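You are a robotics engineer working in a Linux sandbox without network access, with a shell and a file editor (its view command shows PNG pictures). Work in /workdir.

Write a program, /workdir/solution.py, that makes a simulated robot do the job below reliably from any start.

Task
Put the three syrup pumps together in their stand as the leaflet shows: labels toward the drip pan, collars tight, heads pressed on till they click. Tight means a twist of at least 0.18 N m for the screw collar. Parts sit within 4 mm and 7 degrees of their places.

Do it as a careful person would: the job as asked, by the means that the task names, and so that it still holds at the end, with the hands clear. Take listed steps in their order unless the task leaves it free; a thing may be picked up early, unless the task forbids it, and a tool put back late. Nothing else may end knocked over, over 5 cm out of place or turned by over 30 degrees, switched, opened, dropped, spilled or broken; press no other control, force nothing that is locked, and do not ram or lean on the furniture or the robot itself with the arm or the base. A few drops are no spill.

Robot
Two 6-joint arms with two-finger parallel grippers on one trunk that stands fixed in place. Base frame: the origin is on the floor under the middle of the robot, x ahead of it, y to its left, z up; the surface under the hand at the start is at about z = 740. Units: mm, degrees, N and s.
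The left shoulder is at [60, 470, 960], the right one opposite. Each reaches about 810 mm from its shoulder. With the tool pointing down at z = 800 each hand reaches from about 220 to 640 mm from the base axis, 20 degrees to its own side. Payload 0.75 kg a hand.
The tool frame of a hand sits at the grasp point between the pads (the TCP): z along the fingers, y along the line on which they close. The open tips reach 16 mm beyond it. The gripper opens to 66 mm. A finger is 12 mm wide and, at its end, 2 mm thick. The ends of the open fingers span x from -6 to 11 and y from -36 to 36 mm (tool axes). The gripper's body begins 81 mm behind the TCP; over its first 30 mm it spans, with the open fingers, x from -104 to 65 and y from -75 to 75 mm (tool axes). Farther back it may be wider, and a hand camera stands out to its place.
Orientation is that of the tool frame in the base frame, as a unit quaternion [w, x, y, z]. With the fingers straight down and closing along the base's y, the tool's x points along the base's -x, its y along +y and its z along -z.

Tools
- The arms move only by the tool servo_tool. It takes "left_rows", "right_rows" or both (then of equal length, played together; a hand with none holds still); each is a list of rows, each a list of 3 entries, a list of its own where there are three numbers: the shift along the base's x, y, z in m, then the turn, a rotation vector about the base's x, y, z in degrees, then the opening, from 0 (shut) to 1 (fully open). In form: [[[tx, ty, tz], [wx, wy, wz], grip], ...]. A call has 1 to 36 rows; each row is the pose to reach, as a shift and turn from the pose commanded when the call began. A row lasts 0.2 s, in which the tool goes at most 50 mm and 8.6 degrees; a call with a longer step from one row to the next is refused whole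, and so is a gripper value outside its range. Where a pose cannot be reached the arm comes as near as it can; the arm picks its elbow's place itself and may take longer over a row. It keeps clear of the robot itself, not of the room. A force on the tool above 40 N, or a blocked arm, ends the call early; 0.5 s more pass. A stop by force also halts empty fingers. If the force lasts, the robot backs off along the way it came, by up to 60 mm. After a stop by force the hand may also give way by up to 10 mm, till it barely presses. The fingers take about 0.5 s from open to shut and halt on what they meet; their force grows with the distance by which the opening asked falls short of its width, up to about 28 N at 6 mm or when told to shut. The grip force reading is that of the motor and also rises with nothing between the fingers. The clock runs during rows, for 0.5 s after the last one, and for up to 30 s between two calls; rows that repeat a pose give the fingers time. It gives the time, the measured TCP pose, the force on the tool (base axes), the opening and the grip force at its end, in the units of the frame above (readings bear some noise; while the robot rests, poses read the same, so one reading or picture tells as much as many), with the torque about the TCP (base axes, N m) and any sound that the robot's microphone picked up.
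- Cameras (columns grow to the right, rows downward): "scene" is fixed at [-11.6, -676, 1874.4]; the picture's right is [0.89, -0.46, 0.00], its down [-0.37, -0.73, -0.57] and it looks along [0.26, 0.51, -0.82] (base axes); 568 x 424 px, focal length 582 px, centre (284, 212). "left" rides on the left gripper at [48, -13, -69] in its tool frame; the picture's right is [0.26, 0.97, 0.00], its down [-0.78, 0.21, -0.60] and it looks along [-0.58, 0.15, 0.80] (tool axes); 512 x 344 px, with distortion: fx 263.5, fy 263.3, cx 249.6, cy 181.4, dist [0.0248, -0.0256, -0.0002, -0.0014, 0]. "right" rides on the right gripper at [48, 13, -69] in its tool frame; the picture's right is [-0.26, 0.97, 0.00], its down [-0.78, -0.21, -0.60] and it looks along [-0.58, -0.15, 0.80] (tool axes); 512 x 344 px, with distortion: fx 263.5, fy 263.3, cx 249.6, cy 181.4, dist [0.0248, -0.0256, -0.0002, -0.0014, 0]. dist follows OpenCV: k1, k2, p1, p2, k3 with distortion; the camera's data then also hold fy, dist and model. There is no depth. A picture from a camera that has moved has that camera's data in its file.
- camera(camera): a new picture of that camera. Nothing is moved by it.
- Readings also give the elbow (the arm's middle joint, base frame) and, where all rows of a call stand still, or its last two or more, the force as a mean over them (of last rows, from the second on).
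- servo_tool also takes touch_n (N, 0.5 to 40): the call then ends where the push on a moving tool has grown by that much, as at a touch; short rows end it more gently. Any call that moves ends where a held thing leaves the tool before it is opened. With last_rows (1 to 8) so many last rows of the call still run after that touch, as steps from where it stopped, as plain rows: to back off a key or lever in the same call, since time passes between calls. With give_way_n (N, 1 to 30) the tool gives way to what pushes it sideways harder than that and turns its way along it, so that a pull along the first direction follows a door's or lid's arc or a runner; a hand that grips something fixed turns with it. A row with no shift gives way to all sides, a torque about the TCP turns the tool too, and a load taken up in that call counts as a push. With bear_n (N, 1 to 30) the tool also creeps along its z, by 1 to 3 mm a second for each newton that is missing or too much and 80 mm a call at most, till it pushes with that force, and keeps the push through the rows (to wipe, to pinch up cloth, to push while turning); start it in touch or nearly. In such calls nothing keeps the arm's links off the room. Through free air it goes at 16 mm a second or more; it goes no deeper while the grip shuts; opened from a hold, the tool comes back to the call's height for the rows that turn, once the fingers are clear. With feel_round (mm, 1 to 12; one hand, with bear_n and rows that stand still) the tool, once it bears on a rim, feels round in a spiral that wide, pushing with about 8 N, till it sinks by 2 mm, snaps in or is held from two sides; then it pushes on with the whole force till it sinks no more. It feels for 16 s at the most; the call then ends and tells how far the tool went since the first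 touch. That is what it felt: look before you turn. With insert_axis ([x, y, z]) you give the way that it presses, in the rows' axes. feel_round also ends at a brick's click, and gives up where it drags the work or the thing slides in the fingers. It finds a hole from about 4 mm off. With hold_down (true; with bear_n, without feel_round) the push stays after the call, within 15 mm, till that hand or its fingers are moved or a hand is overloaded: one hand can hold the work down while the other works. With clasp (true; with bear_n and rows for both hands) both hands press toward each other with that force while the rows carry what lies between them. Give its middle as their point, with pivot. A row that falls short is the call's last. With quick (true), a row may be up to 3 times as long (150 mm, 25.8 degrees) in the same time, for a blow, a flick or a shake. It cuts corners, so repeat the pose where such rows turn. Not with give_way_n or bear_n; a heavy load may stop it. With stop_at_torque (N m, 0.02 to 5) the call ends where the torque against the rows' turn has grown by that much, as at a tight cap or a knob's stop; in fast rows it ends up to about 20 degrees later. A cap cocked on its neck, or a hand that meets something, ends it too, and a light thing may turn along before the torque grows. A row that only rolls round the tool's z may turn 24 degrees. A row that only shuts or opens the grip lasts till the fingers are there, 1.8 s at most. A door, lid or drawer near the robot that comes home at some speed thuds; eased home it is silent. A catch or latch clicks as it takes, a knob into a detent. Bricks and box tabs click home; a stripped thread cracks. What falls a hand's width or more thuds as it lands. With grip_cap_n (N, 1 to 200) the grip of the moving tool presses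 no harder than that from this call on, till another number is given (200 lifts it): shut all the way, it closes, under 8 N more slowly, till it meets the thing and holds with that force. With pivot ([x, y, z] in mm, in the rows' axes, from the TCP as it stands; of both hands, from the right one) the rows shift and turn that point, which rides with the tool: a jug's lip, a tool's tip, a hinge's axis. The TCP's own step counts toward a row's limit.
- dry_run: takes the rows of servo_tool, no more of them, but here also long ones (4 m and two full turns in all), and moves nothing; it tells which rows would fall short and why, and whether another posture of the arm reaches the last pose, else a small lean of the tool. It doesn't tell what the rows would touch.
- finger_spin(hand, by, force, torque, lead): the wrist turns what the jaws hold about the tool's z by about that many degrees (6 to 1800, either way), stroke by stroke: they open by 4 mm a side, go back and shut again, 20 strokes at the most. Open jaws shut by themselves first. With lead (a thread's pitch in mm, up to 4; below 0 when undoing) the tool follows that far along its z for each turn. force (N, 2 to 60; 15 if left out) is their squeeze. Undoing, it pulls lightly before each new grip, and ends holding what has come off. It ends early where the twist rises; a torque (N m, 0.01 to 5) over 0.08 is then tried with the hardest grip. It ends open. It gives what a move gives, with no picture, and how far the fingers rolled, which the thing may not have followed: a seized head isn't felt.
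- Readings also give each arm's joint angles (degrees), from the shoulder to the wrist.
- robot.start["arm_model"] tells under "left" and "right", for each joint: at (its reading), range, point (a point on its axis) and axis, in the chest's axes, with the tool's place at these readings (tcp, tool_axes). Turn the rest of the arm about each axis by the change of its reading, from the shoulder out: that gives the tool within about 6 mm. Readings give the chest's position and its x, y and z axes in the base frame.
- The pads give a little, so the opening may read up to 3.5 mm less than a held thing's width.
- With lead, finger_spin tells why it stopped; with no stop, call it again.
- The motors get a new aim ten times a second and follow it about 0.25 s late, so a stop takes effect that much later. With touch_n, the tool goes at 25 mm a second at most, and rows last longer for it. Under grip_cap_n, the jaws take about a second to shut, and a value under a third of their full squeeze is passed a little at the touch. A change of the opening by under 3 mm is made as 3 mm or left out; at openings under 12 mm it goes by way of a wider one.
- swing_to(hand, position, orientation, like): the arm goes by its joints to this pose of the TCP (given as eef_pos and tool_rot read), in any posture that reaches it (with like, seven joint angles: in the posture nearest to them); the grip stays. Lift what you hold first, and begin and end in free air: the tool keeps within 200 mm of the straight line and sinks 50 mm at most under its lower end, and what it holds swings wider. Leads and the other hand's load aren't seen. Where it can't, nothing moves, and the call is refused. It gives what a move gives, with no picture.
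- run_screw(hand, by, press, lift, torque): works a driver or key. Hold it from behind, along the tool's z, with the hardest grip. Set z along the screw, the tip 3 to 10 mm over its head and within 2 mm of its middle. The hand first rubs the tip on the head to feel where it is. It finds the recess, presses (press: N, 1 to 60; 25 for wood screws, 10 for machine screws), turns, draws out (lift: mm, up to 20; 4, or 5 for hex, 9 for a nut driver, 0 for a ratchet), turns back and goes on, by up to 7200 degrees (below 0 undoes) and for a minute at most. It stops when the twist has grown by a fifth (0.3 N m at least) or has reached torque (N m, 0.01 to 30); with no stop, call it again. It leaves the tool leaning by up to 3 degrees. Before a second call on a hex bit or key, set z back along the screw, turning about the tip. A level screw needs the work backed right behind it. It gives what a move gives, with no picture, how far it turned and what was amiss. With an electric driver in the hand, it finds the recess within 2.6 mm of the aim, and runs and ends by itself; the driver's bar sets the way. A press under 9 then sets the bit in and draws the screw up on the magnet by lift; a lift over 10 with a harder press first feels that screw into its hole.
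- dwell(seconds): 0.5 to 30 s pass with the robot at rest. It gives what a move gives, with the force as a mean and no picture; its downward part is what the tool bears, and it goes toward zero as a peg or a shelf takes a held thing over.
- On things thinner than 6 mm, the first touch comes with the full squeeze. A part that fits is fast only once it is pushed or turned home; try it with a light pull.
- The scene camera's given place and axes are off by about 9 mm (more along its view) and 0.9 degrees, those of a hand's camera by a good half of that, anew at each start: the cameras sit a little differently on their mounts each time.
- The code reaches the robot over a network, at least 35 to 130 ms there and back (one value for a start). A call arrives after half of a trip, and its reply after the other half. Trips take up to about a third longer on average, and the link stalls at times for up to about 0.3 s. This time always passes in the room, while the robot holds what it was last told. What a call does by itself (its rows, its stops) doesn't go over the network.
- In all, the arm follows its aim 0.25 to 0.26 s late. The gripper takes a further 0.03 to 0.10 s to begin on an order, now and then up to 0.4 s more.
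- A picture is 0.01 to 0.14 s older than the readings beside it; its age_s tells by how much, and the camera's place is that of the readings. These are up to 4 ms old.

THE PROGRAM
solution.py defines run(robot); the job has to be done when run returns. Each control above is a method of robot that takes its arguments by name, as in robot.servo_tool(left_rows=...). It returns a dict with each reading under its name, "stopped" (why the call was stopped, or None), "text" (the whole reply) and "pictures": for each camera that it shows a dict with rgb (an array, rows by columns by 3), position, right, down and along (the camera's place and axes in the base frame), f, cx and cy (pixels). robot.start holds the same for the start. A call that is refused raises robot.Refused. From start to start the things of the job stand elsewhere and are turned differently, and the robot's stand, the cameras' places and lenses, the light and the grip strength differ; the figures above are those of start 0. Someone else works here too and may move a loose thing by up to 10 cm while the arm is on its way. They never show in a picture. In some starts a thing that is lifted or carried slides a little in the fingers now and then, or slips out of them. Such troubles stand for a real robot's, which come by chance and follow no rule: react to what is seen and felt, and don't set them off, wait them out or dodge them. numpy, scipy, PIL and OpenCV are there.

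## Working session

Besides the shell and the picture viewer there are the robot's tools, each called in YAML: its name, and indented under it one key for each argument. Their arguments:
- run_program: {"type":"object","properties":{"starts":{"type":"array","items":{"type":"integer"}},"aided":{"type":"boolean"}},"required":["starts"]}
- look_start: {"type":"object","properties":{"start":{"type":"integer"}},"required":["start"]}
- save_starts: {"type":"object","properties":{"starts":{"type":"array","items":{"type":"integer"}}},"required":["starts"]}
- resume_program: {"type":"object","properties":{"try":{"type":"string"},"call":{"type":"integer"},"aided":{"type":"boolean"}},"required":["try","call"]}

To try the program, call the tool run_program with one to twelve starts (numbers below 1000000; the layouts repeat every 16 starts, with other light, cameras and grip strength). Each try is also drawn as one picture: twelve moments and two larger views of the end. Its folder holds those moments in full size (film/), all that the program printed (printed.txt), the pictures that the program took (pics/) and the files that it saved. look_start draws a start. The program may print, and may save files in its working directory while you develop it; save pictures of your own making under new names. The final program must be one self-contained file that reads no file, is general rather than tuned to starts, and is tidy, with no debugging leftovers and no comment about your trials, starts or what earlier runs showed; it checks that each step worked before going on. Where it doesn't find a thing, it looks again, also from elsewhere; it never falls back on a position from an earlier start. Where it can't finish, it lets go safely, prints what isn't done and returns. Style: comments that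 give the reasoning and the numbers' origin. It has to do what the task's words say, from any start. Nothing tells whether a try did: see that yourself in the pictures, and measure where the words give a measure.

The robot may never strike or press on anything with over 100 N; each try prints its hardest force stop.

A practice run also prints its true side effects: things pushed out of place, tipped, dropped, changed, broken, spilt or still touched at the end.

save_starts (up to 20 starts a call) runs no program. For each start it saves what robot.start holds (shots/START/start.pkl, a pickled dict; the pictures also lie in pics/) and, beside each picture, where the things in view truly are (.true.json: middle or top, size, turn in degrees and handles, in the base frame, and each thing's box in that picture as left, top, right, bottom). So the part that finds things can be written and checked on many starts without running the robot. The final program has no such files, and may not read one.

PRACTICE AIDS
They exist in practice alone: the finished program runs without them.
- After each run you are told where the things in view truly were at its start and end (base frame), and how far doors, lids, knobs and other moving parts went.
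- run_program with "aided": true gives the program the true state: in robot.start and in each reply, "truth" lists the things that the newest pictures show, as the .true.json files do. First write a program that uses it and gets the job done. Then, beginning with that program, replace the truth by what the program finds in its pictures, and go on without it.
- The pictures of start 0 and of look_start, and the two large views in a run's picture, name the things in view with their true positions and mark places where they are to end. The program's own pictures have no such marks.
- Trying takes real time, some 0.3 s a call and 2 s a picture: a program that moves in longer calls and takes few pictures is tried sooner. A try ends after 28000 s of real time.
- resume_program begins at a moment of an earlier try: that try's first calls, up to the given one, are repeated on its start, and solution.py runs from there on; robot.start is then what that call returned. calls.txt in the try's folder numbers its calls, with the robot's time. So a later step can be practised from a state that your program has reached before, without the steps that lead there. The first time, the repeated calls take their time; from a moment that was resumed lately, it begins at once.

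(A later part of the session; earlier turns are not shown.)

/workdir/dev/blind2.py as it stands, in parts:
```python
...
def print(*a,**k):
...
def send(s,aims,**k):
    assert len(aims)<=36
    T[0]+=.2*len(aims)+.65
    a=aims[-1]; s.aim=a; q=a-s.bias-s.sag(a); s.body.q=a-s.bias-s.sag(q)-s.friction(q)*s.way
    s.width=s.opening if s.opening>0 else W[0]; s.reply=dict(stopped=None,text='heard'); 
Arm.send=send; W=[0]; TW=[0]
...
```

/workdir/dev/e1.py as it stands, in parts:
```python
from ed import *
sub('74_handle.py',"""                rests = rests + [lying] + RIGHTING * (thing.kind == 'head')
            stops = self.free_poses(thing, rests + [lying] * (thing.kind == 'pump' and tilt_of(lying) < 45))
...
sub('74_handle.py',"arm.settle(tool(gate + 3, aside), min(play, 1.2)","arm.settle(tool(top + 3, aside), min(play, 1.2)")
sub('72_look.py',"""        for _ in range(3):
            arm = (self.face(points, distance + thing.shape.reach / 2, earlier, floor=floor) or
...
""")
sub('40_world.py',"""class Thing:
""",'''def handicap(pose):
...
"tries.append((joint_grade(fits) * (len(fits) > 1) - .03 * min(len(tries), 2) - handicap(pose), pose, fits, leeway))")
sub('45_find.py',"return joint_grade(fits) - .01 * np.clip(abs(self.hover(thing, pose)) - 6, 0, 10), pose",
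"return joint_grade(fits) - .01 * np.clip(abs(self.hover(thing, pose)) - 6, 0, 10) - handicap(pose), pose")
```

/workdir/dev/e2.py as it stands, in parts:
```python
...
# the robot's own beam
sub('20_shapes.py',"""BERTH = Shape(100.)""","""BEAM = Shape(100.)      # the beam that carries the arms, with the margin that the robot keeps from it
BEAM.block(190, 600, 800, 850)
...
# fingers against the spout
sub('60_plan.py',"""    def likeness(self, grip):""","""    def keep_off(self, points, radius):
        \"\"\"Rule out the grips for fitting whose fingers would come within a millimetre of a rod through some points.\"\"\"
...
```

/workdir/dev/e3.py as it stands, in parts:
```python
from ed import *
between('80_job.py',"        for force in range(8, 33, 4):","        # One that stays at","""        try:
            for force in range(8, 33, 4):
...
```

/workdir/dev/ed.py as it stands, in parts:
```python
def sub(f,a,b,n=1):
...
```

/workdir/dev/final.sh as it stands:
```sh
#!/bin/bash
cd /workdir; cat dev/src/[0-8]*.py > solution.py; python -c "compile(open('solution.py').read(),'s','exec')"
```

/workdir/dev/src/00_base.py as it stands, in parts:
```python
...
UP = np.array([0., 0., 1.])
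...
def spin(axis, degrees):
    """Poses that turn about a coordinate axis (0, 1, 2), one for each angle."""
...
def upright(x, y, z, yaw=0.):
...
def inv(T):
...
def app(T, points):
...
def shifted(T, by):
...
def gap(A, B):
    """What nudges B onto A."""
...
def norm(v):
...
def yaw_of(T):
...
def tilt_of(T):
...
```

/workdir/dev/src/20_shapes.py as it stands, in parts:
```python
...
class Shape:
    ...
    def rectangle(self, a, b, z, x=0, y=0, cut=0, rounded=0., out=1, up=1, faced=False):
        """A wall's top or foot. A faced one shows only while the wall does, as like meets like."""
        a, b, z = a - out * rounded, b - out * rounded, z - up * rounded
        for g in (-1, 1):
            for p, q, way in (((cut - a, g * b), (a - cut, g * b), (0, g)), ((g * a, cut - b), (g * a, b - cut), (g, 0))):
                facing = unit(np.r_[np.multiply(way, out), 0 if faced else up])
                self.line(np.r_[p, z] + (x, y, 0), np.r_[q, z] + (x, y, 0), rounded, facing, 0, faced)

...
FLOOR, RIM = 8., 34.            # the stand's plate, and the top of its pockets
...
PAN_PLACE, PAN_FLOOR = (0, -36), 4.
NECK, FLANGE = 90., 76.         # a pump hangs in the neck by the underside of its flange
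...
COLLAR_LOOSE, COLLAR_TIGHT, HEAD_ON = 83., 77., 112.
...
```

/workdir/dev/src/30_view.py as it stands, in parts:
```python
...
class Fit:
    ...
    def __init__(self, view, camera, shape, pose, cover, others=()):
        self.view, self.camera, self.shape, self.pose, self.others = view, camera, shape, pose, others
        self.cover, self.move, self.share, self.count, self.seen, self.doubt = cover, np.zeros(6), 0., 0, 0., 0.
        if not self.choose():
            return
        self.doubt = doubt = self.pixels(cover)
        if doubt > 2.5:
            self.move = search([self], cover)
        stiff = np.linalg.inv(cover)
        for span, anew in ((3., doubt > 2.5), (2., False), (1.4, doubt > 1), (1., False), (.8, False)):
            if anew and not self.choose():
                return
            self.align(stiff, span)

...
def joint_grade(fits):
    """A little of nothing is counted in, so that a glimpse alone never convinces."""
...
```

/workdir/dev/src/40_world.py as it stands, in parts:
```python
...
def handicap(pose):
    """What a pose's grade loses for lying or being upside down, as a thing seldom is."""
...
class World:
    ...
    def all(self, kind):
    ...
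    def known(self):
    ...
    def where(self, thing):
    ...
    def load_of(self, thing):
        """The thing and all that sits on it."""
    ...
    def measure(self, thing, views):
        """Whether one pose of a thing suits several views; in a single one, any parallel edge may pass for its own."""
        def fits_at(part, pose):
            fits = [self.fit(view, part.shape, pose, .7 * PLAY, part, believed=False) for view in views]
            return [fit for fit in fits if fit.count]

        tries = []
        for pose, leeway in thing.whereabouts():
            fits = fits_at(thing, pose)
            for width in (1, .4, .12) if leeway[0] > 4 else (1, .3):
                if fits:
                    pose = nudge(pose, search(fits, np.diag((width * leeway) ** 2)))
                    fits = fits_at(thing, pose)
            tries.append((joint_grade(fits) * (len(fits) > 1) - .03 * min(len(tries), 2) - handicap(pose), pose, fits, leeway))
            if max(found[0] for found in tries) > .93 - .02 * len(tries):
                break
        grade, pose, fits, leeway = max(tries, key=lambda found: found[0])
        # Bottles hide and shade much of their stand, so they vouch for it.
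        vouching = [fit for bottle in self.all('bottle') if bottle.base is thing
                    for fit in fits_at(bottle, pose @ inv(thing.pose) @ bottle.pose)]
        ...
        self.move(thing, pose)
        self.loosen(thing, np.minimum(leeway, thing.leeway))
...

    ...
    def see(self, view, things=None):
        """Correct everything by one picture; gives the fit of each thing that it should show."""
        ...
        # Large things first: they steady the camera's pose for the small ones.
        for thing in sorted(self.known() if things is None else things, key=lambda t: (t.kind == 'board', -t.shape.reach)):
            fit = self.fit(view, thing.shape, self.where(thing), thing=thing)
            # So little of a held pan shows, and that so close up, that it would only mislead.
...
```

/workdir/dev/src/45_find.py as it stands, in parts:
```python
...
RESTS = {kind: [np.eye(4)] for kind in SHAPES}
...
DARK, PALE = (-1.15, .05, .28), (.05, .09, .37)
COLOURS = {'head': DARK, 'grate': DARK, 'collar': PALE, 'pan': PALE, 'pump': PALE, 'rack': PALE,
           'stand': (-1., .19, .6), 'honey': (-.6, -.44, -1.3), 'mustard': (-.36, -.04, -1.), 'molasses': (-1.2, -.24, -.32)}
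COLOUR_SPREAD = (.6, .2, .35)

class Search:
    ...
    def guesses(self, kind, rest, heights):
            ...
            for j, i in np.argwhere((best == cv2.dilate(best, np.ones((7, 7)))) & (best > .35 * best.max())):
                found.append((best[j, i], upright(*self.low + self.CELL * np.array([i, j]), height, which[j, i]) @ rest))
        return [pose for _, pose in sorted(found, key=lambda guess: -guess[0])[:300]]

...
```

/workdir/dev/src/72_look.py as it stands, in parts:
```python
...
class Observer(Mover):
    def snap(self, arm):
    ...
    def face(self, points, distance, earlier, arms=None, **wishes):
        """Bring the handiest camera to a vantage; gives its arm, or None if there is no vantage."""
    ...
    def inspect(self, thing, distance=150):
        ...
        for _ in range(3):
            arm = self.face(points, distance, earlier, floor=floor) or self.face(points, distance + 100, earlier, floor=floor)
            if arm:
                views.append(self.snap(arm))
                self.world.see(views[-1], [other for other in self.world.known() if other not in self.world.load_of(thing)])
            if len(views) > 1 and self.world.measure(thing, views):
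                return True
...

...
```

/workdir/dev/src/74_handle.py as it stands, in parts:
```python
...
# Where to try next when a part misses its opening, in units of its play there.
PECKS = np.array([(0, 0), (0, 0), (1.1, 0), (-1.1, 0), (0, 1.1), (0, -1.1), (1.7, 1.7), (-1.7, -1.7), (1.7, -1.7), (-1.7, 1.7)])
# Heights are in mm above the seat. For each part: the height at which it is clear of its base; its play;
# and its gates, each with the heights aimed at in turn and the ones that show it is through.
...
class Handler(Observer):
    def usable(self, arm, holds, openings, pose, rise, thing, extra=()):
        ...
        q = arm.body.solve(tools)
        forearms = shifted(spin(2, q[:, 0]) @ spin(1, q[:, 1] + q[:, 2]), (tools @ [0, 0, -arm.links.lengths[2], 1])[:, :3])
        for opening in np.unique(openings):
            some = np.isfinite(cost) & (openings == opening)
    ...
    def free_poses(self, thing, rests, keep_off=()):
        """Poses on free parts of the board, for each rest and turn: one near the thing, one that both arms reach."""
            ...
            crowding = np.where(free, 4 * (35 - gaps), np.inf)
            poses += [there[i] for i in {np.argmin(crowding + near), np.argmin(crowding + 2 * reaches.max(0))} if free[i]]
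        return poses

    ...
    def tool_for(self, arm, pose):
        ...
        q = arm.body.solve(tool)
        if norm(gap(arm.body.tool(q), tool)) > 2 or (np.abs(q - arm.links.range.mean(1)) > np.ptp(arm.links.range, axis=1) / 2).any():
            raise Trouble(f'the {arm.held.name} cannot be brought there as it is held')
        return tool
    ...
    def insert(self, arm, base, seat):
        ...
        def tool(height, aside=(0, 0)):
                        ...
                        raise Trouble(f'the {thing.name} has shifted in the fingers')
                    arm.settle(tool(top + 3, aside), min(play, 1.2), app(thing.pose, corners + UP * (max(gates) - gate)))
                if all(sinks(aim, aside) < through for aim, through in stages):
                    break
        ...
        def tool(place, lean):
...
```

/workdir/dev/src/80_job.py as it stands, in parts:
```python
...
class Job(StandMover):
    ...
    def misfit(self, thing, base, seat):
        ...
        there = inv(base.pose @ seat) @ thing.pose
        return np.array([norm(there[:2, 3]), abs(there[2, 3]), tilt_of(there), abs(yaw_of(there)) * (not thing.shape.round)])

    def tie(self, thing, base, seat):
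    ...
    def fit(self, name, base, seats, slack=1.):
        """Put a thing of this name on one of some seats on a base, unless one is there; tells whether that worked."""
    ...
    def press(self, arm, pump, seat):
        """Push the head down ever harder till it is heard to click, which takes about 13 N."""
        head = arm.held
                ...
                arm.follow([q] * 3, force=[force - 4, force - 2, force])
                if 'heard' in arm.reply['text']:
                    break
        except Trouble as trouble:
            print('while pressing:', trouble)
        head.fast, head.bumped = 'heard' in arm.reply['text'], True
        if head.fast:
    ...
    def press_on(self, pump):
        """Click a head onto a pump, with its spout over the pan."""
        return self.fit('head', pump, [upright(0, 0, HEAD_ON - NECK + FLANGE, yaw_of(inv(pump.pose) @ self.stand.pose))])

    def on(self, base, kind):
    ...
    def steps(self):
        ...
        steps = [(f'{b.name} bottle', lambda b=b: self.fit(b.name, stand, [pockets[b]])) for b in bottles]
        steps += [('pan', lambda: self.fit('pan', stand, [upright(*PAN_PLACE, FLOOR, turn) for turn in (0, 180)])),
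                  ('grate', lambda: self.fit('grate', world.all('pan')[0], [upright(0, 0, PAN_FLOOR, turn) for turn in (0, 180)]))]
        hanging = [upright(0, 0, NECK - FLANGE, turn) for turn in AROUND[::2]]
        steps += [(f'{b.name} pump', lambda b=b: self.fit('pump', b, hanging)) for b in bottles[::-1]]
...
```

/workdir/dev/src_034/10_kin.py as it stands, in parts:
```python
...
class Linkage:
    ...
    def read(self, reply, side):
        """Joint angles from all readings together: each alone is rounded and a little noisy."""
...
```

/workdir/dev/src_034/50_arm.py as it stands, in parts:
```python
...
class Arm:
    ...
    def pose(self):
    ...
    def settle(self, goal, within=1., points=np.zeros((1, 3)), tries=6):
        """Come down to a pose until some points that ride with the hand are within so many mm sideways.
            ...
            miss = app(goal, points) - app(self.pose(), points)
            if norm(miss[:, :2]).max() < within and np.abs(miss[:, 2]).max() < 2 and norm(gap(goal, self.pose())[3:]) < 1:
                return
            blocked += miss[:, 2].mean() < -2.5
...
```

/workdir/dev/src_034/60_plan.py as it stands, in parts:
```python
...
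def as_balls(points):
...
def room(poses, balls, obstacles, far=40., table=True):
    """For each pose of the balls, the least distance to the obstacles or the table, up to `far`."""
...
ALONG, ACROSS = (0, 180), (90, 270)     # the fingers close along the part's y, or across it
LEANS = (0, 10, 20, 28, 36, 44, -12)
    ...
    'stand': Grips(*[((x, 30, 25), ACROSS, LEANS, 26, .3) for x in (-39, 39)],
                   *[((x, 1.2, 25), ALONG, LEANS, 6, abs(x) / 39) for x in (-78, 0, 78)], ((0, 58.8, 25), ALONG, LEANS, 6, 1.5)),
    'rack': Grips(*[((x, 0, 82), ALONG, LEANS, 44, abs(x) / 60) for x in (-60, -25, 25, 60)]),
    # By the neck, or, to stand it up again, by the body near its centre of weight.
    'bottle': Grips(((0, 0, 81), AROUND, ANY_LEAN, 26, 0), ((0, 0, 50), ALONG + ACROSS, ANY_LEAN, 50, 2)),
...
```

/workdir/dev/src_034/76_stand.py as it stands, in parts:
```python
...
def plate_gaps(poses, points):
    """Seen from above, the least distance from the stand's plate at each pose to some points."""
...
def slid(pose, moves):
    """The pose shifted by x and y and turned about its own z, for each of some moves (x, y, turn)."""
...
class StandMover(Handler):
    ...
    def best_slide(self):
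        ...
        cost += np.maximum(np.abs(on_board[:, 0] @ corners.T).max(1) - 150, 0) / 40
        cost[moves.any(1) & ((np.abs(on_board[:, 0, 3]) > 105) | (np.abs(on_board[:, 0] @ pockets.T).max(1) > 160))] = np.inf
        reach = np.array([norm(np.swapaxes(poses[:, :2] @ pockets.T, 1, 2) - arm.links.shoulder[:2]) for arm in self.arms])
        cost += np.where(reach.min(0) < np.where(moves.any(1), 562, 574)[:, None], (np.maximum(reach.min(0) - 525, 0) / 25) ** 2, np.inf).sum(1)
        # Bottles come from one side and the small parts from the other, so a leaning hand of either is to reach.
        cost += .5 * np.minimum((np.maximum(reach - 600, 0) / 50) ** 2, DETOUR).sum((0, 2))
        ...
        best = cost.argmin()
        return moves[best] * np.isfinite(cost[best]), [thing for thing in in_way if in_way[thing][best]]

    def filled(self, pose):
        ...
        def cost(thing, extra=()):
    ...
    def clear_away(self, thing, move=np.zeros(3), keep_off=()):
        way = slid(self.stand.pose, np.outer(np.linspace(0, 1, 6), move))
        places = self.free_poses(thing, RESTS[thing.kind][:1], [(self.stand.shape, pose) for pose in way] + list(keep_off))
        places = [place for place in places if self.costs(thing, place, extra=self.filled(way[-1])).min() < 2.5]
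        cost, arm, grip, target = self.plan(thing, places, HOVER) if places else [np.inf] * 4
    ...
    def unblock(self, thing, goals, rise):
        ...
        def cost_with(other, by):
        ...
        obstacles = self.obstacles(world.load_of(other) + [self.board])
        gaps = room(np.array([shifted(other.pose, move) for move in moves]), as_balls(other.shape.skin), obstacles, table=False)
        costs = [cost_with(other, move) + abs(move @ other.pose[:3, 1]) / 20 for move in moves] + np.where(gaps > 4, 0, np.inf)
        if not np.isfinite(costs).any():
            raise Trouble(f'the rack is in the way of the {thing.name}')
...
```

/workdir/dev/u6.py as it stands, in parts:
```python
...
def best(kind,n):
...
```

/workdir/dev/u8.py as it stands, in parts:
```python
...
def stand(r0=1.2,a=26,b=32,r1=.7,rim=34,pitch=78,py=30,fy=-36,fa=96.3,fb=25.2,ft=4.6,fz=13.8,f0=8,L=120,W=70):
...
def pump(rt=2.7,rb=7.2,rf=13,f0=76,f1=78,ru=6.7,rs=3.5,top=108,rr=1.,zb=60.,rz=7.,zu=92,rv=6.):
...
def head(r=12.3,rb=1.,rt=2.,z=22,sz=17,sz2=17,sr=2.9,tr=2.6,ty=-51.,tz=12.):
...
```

```bash
cd /workdir/dev; python - <<'E'
exec(open('ed.py').read())
sub('30_view.py',"self.cover, self.move, self.share, self.count, self.seen, self.doubt = cover, np.zeros(6), 0., 0, 0., 0.","self.move, self.share, self.count, self.seen, self.doubt = np.zeros(6), 0., 0, 0., 0.")
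sub('20_shapes.py',"""            for p, q, way in (((cut - a, g * b), (a - cut, g * b), (0, g)), ((g * a, cut - b), (g * a, b - cut), (g, 0))):
""","""            for p, q, way in (((cut - a, g * b), (a - cut, g * b), (0, g)),
                              ((g * a, cut - b), (g * a, b - cut), (g, 0))):
""")
sub('40_world.py',"""            tries.append((joint_grade(fits) * (len(fits) > 1) - .03 * min(len(tries), 2) - handicap(pose), pose, fits, leeway))
""","""            grade = joint_grade(fits) * (len(fits) > 1) - .03 * min(len(tries), 2) - handicap(pose)
            tries.append((grade, pose, fits, leeway))
""")
sub('40_world.py',"""        for thing in sorted(self.known() if things is None else things, key=lambda t: (t.kind == 'board', -t.shape.reach)):
""","""        things = self.known() if things is None else things
        for thing in sorted(things, key=lambda t: (t.kind == 'board', -t.shape.reach)):
""")
sub('45_find.py',"""COLOURS = {'head': DARK, 'grate': DARK, 'collar': PALE, 'pan': PALE, 'pump': PALE, 'rack': PALE,
           'stand': (-1., .19, .6), 'honey'""","""COLOURS = {'head': DARK, 'grate': DARK, 'collar': PALE, 'pan': PALE, 'pump': PALE, 'rack': PALE,
           'stand': (-1., .19, .6),
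           'honey'""")
sub('45_find.py',"""                found.append((best[j, i], upright(*self.low + self.CELL * np.array([i, j]), height, which[j, i]) @ rest))
""","""                x, y = self.low + self.CELL * np.array([i, j])
                found.append((best[j, i], upright(x, y, height, which[j, i]) @ rest))
""")
sub('50_arm.py',"""            if norm(miss[:, :2]).max() < within and np.abs(miss[:, 2]).max() < 2 and norm(gap(goal, self.pose())[3:]) < 1:
""","""            askew = norm(gap(goal, self.pose())[3:])
            if norm(miss[:, :2]).max() < within and np.abs(miss[:, 2]).max() < 2 and askew < 1:
""")
sub('60_plan.py',"""for x in (-78, 0, 78)], ((0, 58.8, 25), ALONG, LEANS, 6, 1.5)),
""","""for x in (-78, 0, 78)],
                   ((0, 58.8, 25), ALONG, LEANS, 6, 1.5)),
""")
sub('72_look.py',"""            arm = self.face(points, distance, earlier, floor=floor) or self.face(points, distance + 100, earlier, floor=floor)
            if arm:
                views.append(self.snap(arm))
                self.world.see(views[-1], [other for other in self.world.known() if other not in self.world.load_of(thing)])
""","""            arm = (self.face(points, distance, earlier, floor=floor) or
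                   self.face(points, distance + 100, earlier, floor=floor))
            if arm:
                views.append(self.snap(arm))
                self.world.see(views[-1], [t for t in self.world.known() if t not in self.world.load_of(thing)])
""")
sub('74_handle.py',"""PECKS = np.array([(0, 0), (0, 0), (1.1, 0), (-1.1, 0), (0, 1.1), (0, -1.1), (1.7, 1.7),""","""PECKS = np.array([(0, 0), (0, 0), (1.1, 0), (-1.1, 0), (0, 1.1), (0, -1.1),
                  (1.7, 1.7),""")
sub('74_handle.py',"""        forearms = shifted(spin(2, q[:, 0]) @ spin(1, q[:, 1] + q[:, 2]), (tools @ [0, 0, -arm.links.lengths[2], 1])[:, :3])
""","""        wrists = (tools @ [0, 0, -arm.links.lengths[2], 1])[:, :3]
        forearms = shifted(spin(2, q[:, 0]) @ spin(1, q[:, 1] + q[:, 2]), wrists)
""")
sub('74_handle.py',"""            poses += [there[i] for i in {np.argmin(crowding + near), np.argmin(crowding + 2 * reaches.max(0))} if free[i]]
""","""            choices = {np.argmin(crowding + near), np.argmin(crowding + 2 * reaches.max(0))}
            poses += [there[i] for i in choices if free[i]]
""")
sub('74_handle.py',"""        if norm(gap(arm.body.tool(q), tool)) > 2 or (np.abs(q - arm.links.range.mean(1)) > np.ptp(arm.links.range, axis=1) / 2).any():
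""","""        low, high = arm.links.range.T
        if norm(gap(arm.body.tool(q), tool)) > 2 or (q < low).any() or (q > high).any():
""")
sub('74_handle.py',"""                    arm.settle(tool(top + 3, aside), min(play, 1.2), app(thing.pose, corners + UP * (max(gates) - gate)))
""","""                    entering = app(thing.pose, corners + UP * (max(gates) - gate))
                    arm.settle(tool(top + 3, aside), min(play, 1.2), entering)
""")
sub('76_stand.py',"""        cost[moves.any(1) & ((np.abs(on_board[:, 0, 3]) > 105) | (np.abs(on_board[:, 0] @ pockets.T).max(1) > 160))] = np.inf
        reach = np.array([norm(np.swapaxes(poses[:, :2] @ pockets.T, 1, 2) - arm.links.shoulder[:2]) for arm in self.arms])
        cost += np.where(reach.min(0) < np.where(moves.any(1), 562, 574)[:, None], (np.maximum(reach.min(0) - 525, 0) / 25) ** 2, np.inf).sum(1)
""","""        unsteady = (np.abs(on_board[:, 0, 3]) > 105) | (np.abs(on_board[:, 0] @ pockets.T).max(1) > 160)
        cost[moves.any(1) & unsteady] = np.inf
        necks = np.swapaxes(poses[:, :2] @ pockets.T, 1, 2)
        reach = np.array([norm(necks - arm.links.shoulder[:2]) for arm in self.arms])
        # A slide ends some millimetres off, so it aims for less than the reach at which the stand may stay.
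        limit = np.where(moves.any(1), 562, 574)[:, None]
        cost += np.where(reach.min(0) < limit, (np.maximum(reach.min(0) - 525, 0) / 25) ** 2, np.inf).sum(1)
""")
sub('76_stand.py',"""        return moves[best] * np.isfinite(cost[best]), [thing for thing in in_way if in_way[thing][best]]
""","""        return moves[best] * np.isfinite(cost[best]), [thing for thing in in_way if in_way[thing][best]]
""")
sub('76_stand.py',"""        places = self.free_poses(thing, RESTS[thing.kind][:1], [(self.stand.shape, pose) for pose in way] + list(keep_off))
""","""        keep_off = [(self.stand.shape, pose) for pose in way] + list(keep_off)
        places = self.free_poses(thing, RESTS[thing.kind][:1], keep_off)
""")
sub('76_stand.py',"""        gaps = room(np.array([shifted(other.pose, move) for move in moves]), as_balls(other.shape.skin), obstacles, table=False)
        costs = [cost_with(other, move) + abs(move @ other.pose[:3, 1]) / 20 for move in moves] + np.where(gaps > 4, 0, np.inf)
""","""        poses = np.array([shifted(other.pose, move) for move in moves])
        costs = np.where(room(poses, as_balls(other.shape.skin), obstacles, table=False) > 4, 0, np.inf)
        costs += [cost_with(other, move) + abs(move @ other.pose[:3, 1]) / 20 for move in moves]
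""")
sub('80_job.py',"""        return np.array([norm(there[:2, 3]), abs(there[2, 3]), tilt_of(there), abs(yaw_of(there)) * (not thing.shape.round)])
""","""        turn = 0 if thing.shape.round else abs(yaw_of(there))
        return np.array([norm(there[:2, 3]), abs(there[2, 3]), tilt_of(there), turn])
""")
sub('80_job.py',"""        return self.fit('head', pump, [upright(0, 0, HEAD_ON - NECK + FLANGE, yaw_of(inv(pump.pose) @ self.stand.pose))])
""","""        seat = upright(0, 0, HEAD_ON - NECK + FLANGE, yaw_of(inv(pump.pose) @ self.stand.pose))
        return self.fit('head', pump, [seat])
""")
sub('80_job.py',"""        steps += [('pan', lambda: self.fit('pan', stand, [upright(*PAN_PLACE, FLOOR, turn) for turn in (0, 180)])),
                  ('grate', lambda: self.fit('grate', world.all('pan')[0], [upright(0, 0, PAN_FLOOR, turn) for turn in (0, 180)]))]
""","""        pan, = world.all('pan')
        steps += [('pan', lambda: self.fit('pan', stand, [upright(*PAN_PLACE, FLOOR, turn) for turn in (0, 180)])),
                  ('grate', lambda: self.fit('grate', pan, [upright(0, 0, PAN_FLOOR, turn) for turn in (0, 180)]))]
""")
sub('80_job.py',"""                if 'heard' in arm.reply['text']:
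                    break""","""                if 'snap' in arm.reply['text']:
                    break""")
sub('80_job.py',"head.fast, head.bumped = 'heard' in arm.reply['text'], True","head.fast, head.bumped = 'snap' in arm.reply['text'], True")
sub('80_job.py','"""Push the head down ever harder till it is heard to click, which takes about 13 N."""','"""Push the head down ever harder till it is heard to snap on, which takes about 13 N."""')
E
sed -i "s/text='heard'/text='heard: snap'/" blind2.py
./final.sh; awk 'length>120 {print FILENAME": "FNR": "length}' src/[0-8]*.py; sed -n 60,64p src/76_stand.py
python - <<'E'
import pickle
log=pickle.load(open('/workdir/runs/034_start55/log.pkl','rb'))
for n,name,k,r in log['calls']:
    if 'snap' in r['text'] : print(repr(r['text'])); break
print(sum('snap' in r['text'] for n,name,k,r in log['calls']))
E
grep -n "\.cover" *.py | head
```

```text
src/76_stand.py: 63: 122
        for thing in self.world.in_place():
            if thing.kind not in ('stand', 'board') and not thing.base:
                points = app(thing.pose, thing.shape.skin[::len(thing.shape.skin) // 50 + 1])
                gaps = np.array([plate_gaps(slid(stand.pose, moves * share), points) for share in (0, .2, .4, .6, .8, 1)])
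                in_way[thing] = gaps.min(0) < np.minimum(12, gaps[0] - 1)
"time_s: 1442.2\nleft_eef_pos: [331.7, 474.1, 1028.5]\nleft_tool_rot: [0.008, 0.002, 1.0, 0.014]\nleft_force: [-0.2, -0.2, 0.1]\nleft_moment: [0.0, 0.03, -0.02]\nleft_gripper_width: 65.9\nleft_finger_force: 0.0\nleft_joint angles: [0.4, -16.8, 0.0, 113.7, -1.6, 82.2, 0.3]\nleft_elbow: [30.9, 469.9, 1263.9]\nright_eef_pos: [334.7, 61.0, 890.7]\nright_tool_rot: [0.228, -0.135, 0.964, 0.029]\nright_force: [1.0, 3.7, 12.2]\nright_moment: [0.0, -0.01, -0.08]\nright_gripper_width: 23.8\nright_finger_force: 26.6\nright_joint angles: [69.7, 43.3, 0.0, 59.8, -24.2, 62.8, 62.1]\nright_elbow: [147.0, -235.9, 1136.9]\nright joints allow a turn about the tool's z of: [110.0, -230.0]\nchest position: [-0.0, 0.0, 960.1]\nchest axes: [[1.0, 0.0, 0.0001], [0.0, 1.0, 0.0], [-0.0001, 0.0, 1.0]]\nheard: snap"
3
```

```bash
cd /workdir/dev; python - <<'E'
exec(open('ed.py').read())
sub('76_stand.py',"""                gaps = np.array([plate_gaps(slid(stand.pose, moves * share), points) for share in (0, .2, .4, .6, .8, 1)])
""","""                gaps = np.array([plate_gaps(slid(stand.pose, moves * i / 5), points) for i in range(6)])
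""")
E
./final.sh; (timeout 280 python smoke.py > o1 2>&1 &) ; timeout 400 python blind2.py 3 9 14 > o2 2>&1; cat o1 | grep -v "^ " | cut -c1-220; grep -v "^the" o2 | cut -c1-600; timeout 200 python g2.py s 034_start55 | cut -c1-200
```

```text
032_start51 head True [ 303. -380.  766.] -170 26 False False
032_start37 pan True [425.  18. 770.] 89 1 True False
[7.67 2.7  0.57 0.22]
032_start50 pan True [436.  33. 771.] 90 3 False False
[5.03 2.59 2.56 0.04]
3 t=828 cpu=28 [] r:stand0 t9 l:molas7 t27 l:musta6 t10 l:honey5 t10 l:pan3 t0 l:grate4 t0 r:pump14 t20 r:pump11 t10 r:pump8 t0 r:colla9 t20 r:colla12 t0 r:colla15 t0 r:head10 t27 r:head13 t10 r:head16 t12
9 t=908 cpu=35 [] r:head13 t0 (down) r:stand0 t20 l:honey5 t19 l:musta6 t0 l:molas7 t0 l:pan3 t9 l:grate4 t9 r:pump14 t28 r:pump11 t19 r:pump8 t9 r:colla12 t28 r:colla15 t9 r:colla9 t0 r:head10 t28 r:head13 t20 r:head16 t0
14 t=885 cpu=43 [] l:stand0 t0 l:honey5 t20 l:musta6 t10 l:molas7 t0 l:pan3 t0 l:grate4 t9 r:pump14 t20 r:pump11 t20 r:pump8 t10 r:colla9 t19 r:colla12 t9 r:colla15 t9 r:head10 t19 r:head13 t10 r:head16 t14 (down) r:head16 t10
start55 55 collar 1.10<378 -271 753 t3>T 1.01<435 -353 752 t1>T 0.96<412 -184 748 t5>T 0.62<706 -439 749 t12> cpu 12
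start55 55 head 0.93<327 -228 759 t0>T 0.91<337 -174 759 t1>T 0.90<508 -384 759 t2>T 0.90<509 -384 758 t2>T cpu 34
start55 55 collar 1.01<435 -353 752 t1>T 0.96<412 -184 748 t5>T 0.62<706 -439 749 t12> 0.54<704 -433 751 t10> cpu 43
start55 55 head 0.91<337 -174 759 t1>T 0.90<508 -384 759 t2>T 0.90<509 -384 758 t2>T 0.67<511 -387 761 t47>T cpu 65
start55 55 collar 0.96<412 -184 748 t5>T 0.62<706 -439 749 t12> 0.54<704 -433 751 t10> 0.52<326 -396 757 t6> cpu 74
start55 55 head 0.90<508 -384 759 t2>T 0.90<509 -384 758 t2>T 0.67<511 -387 761 t47>T 0.78<516 -390 747 t172> cpu 95
```

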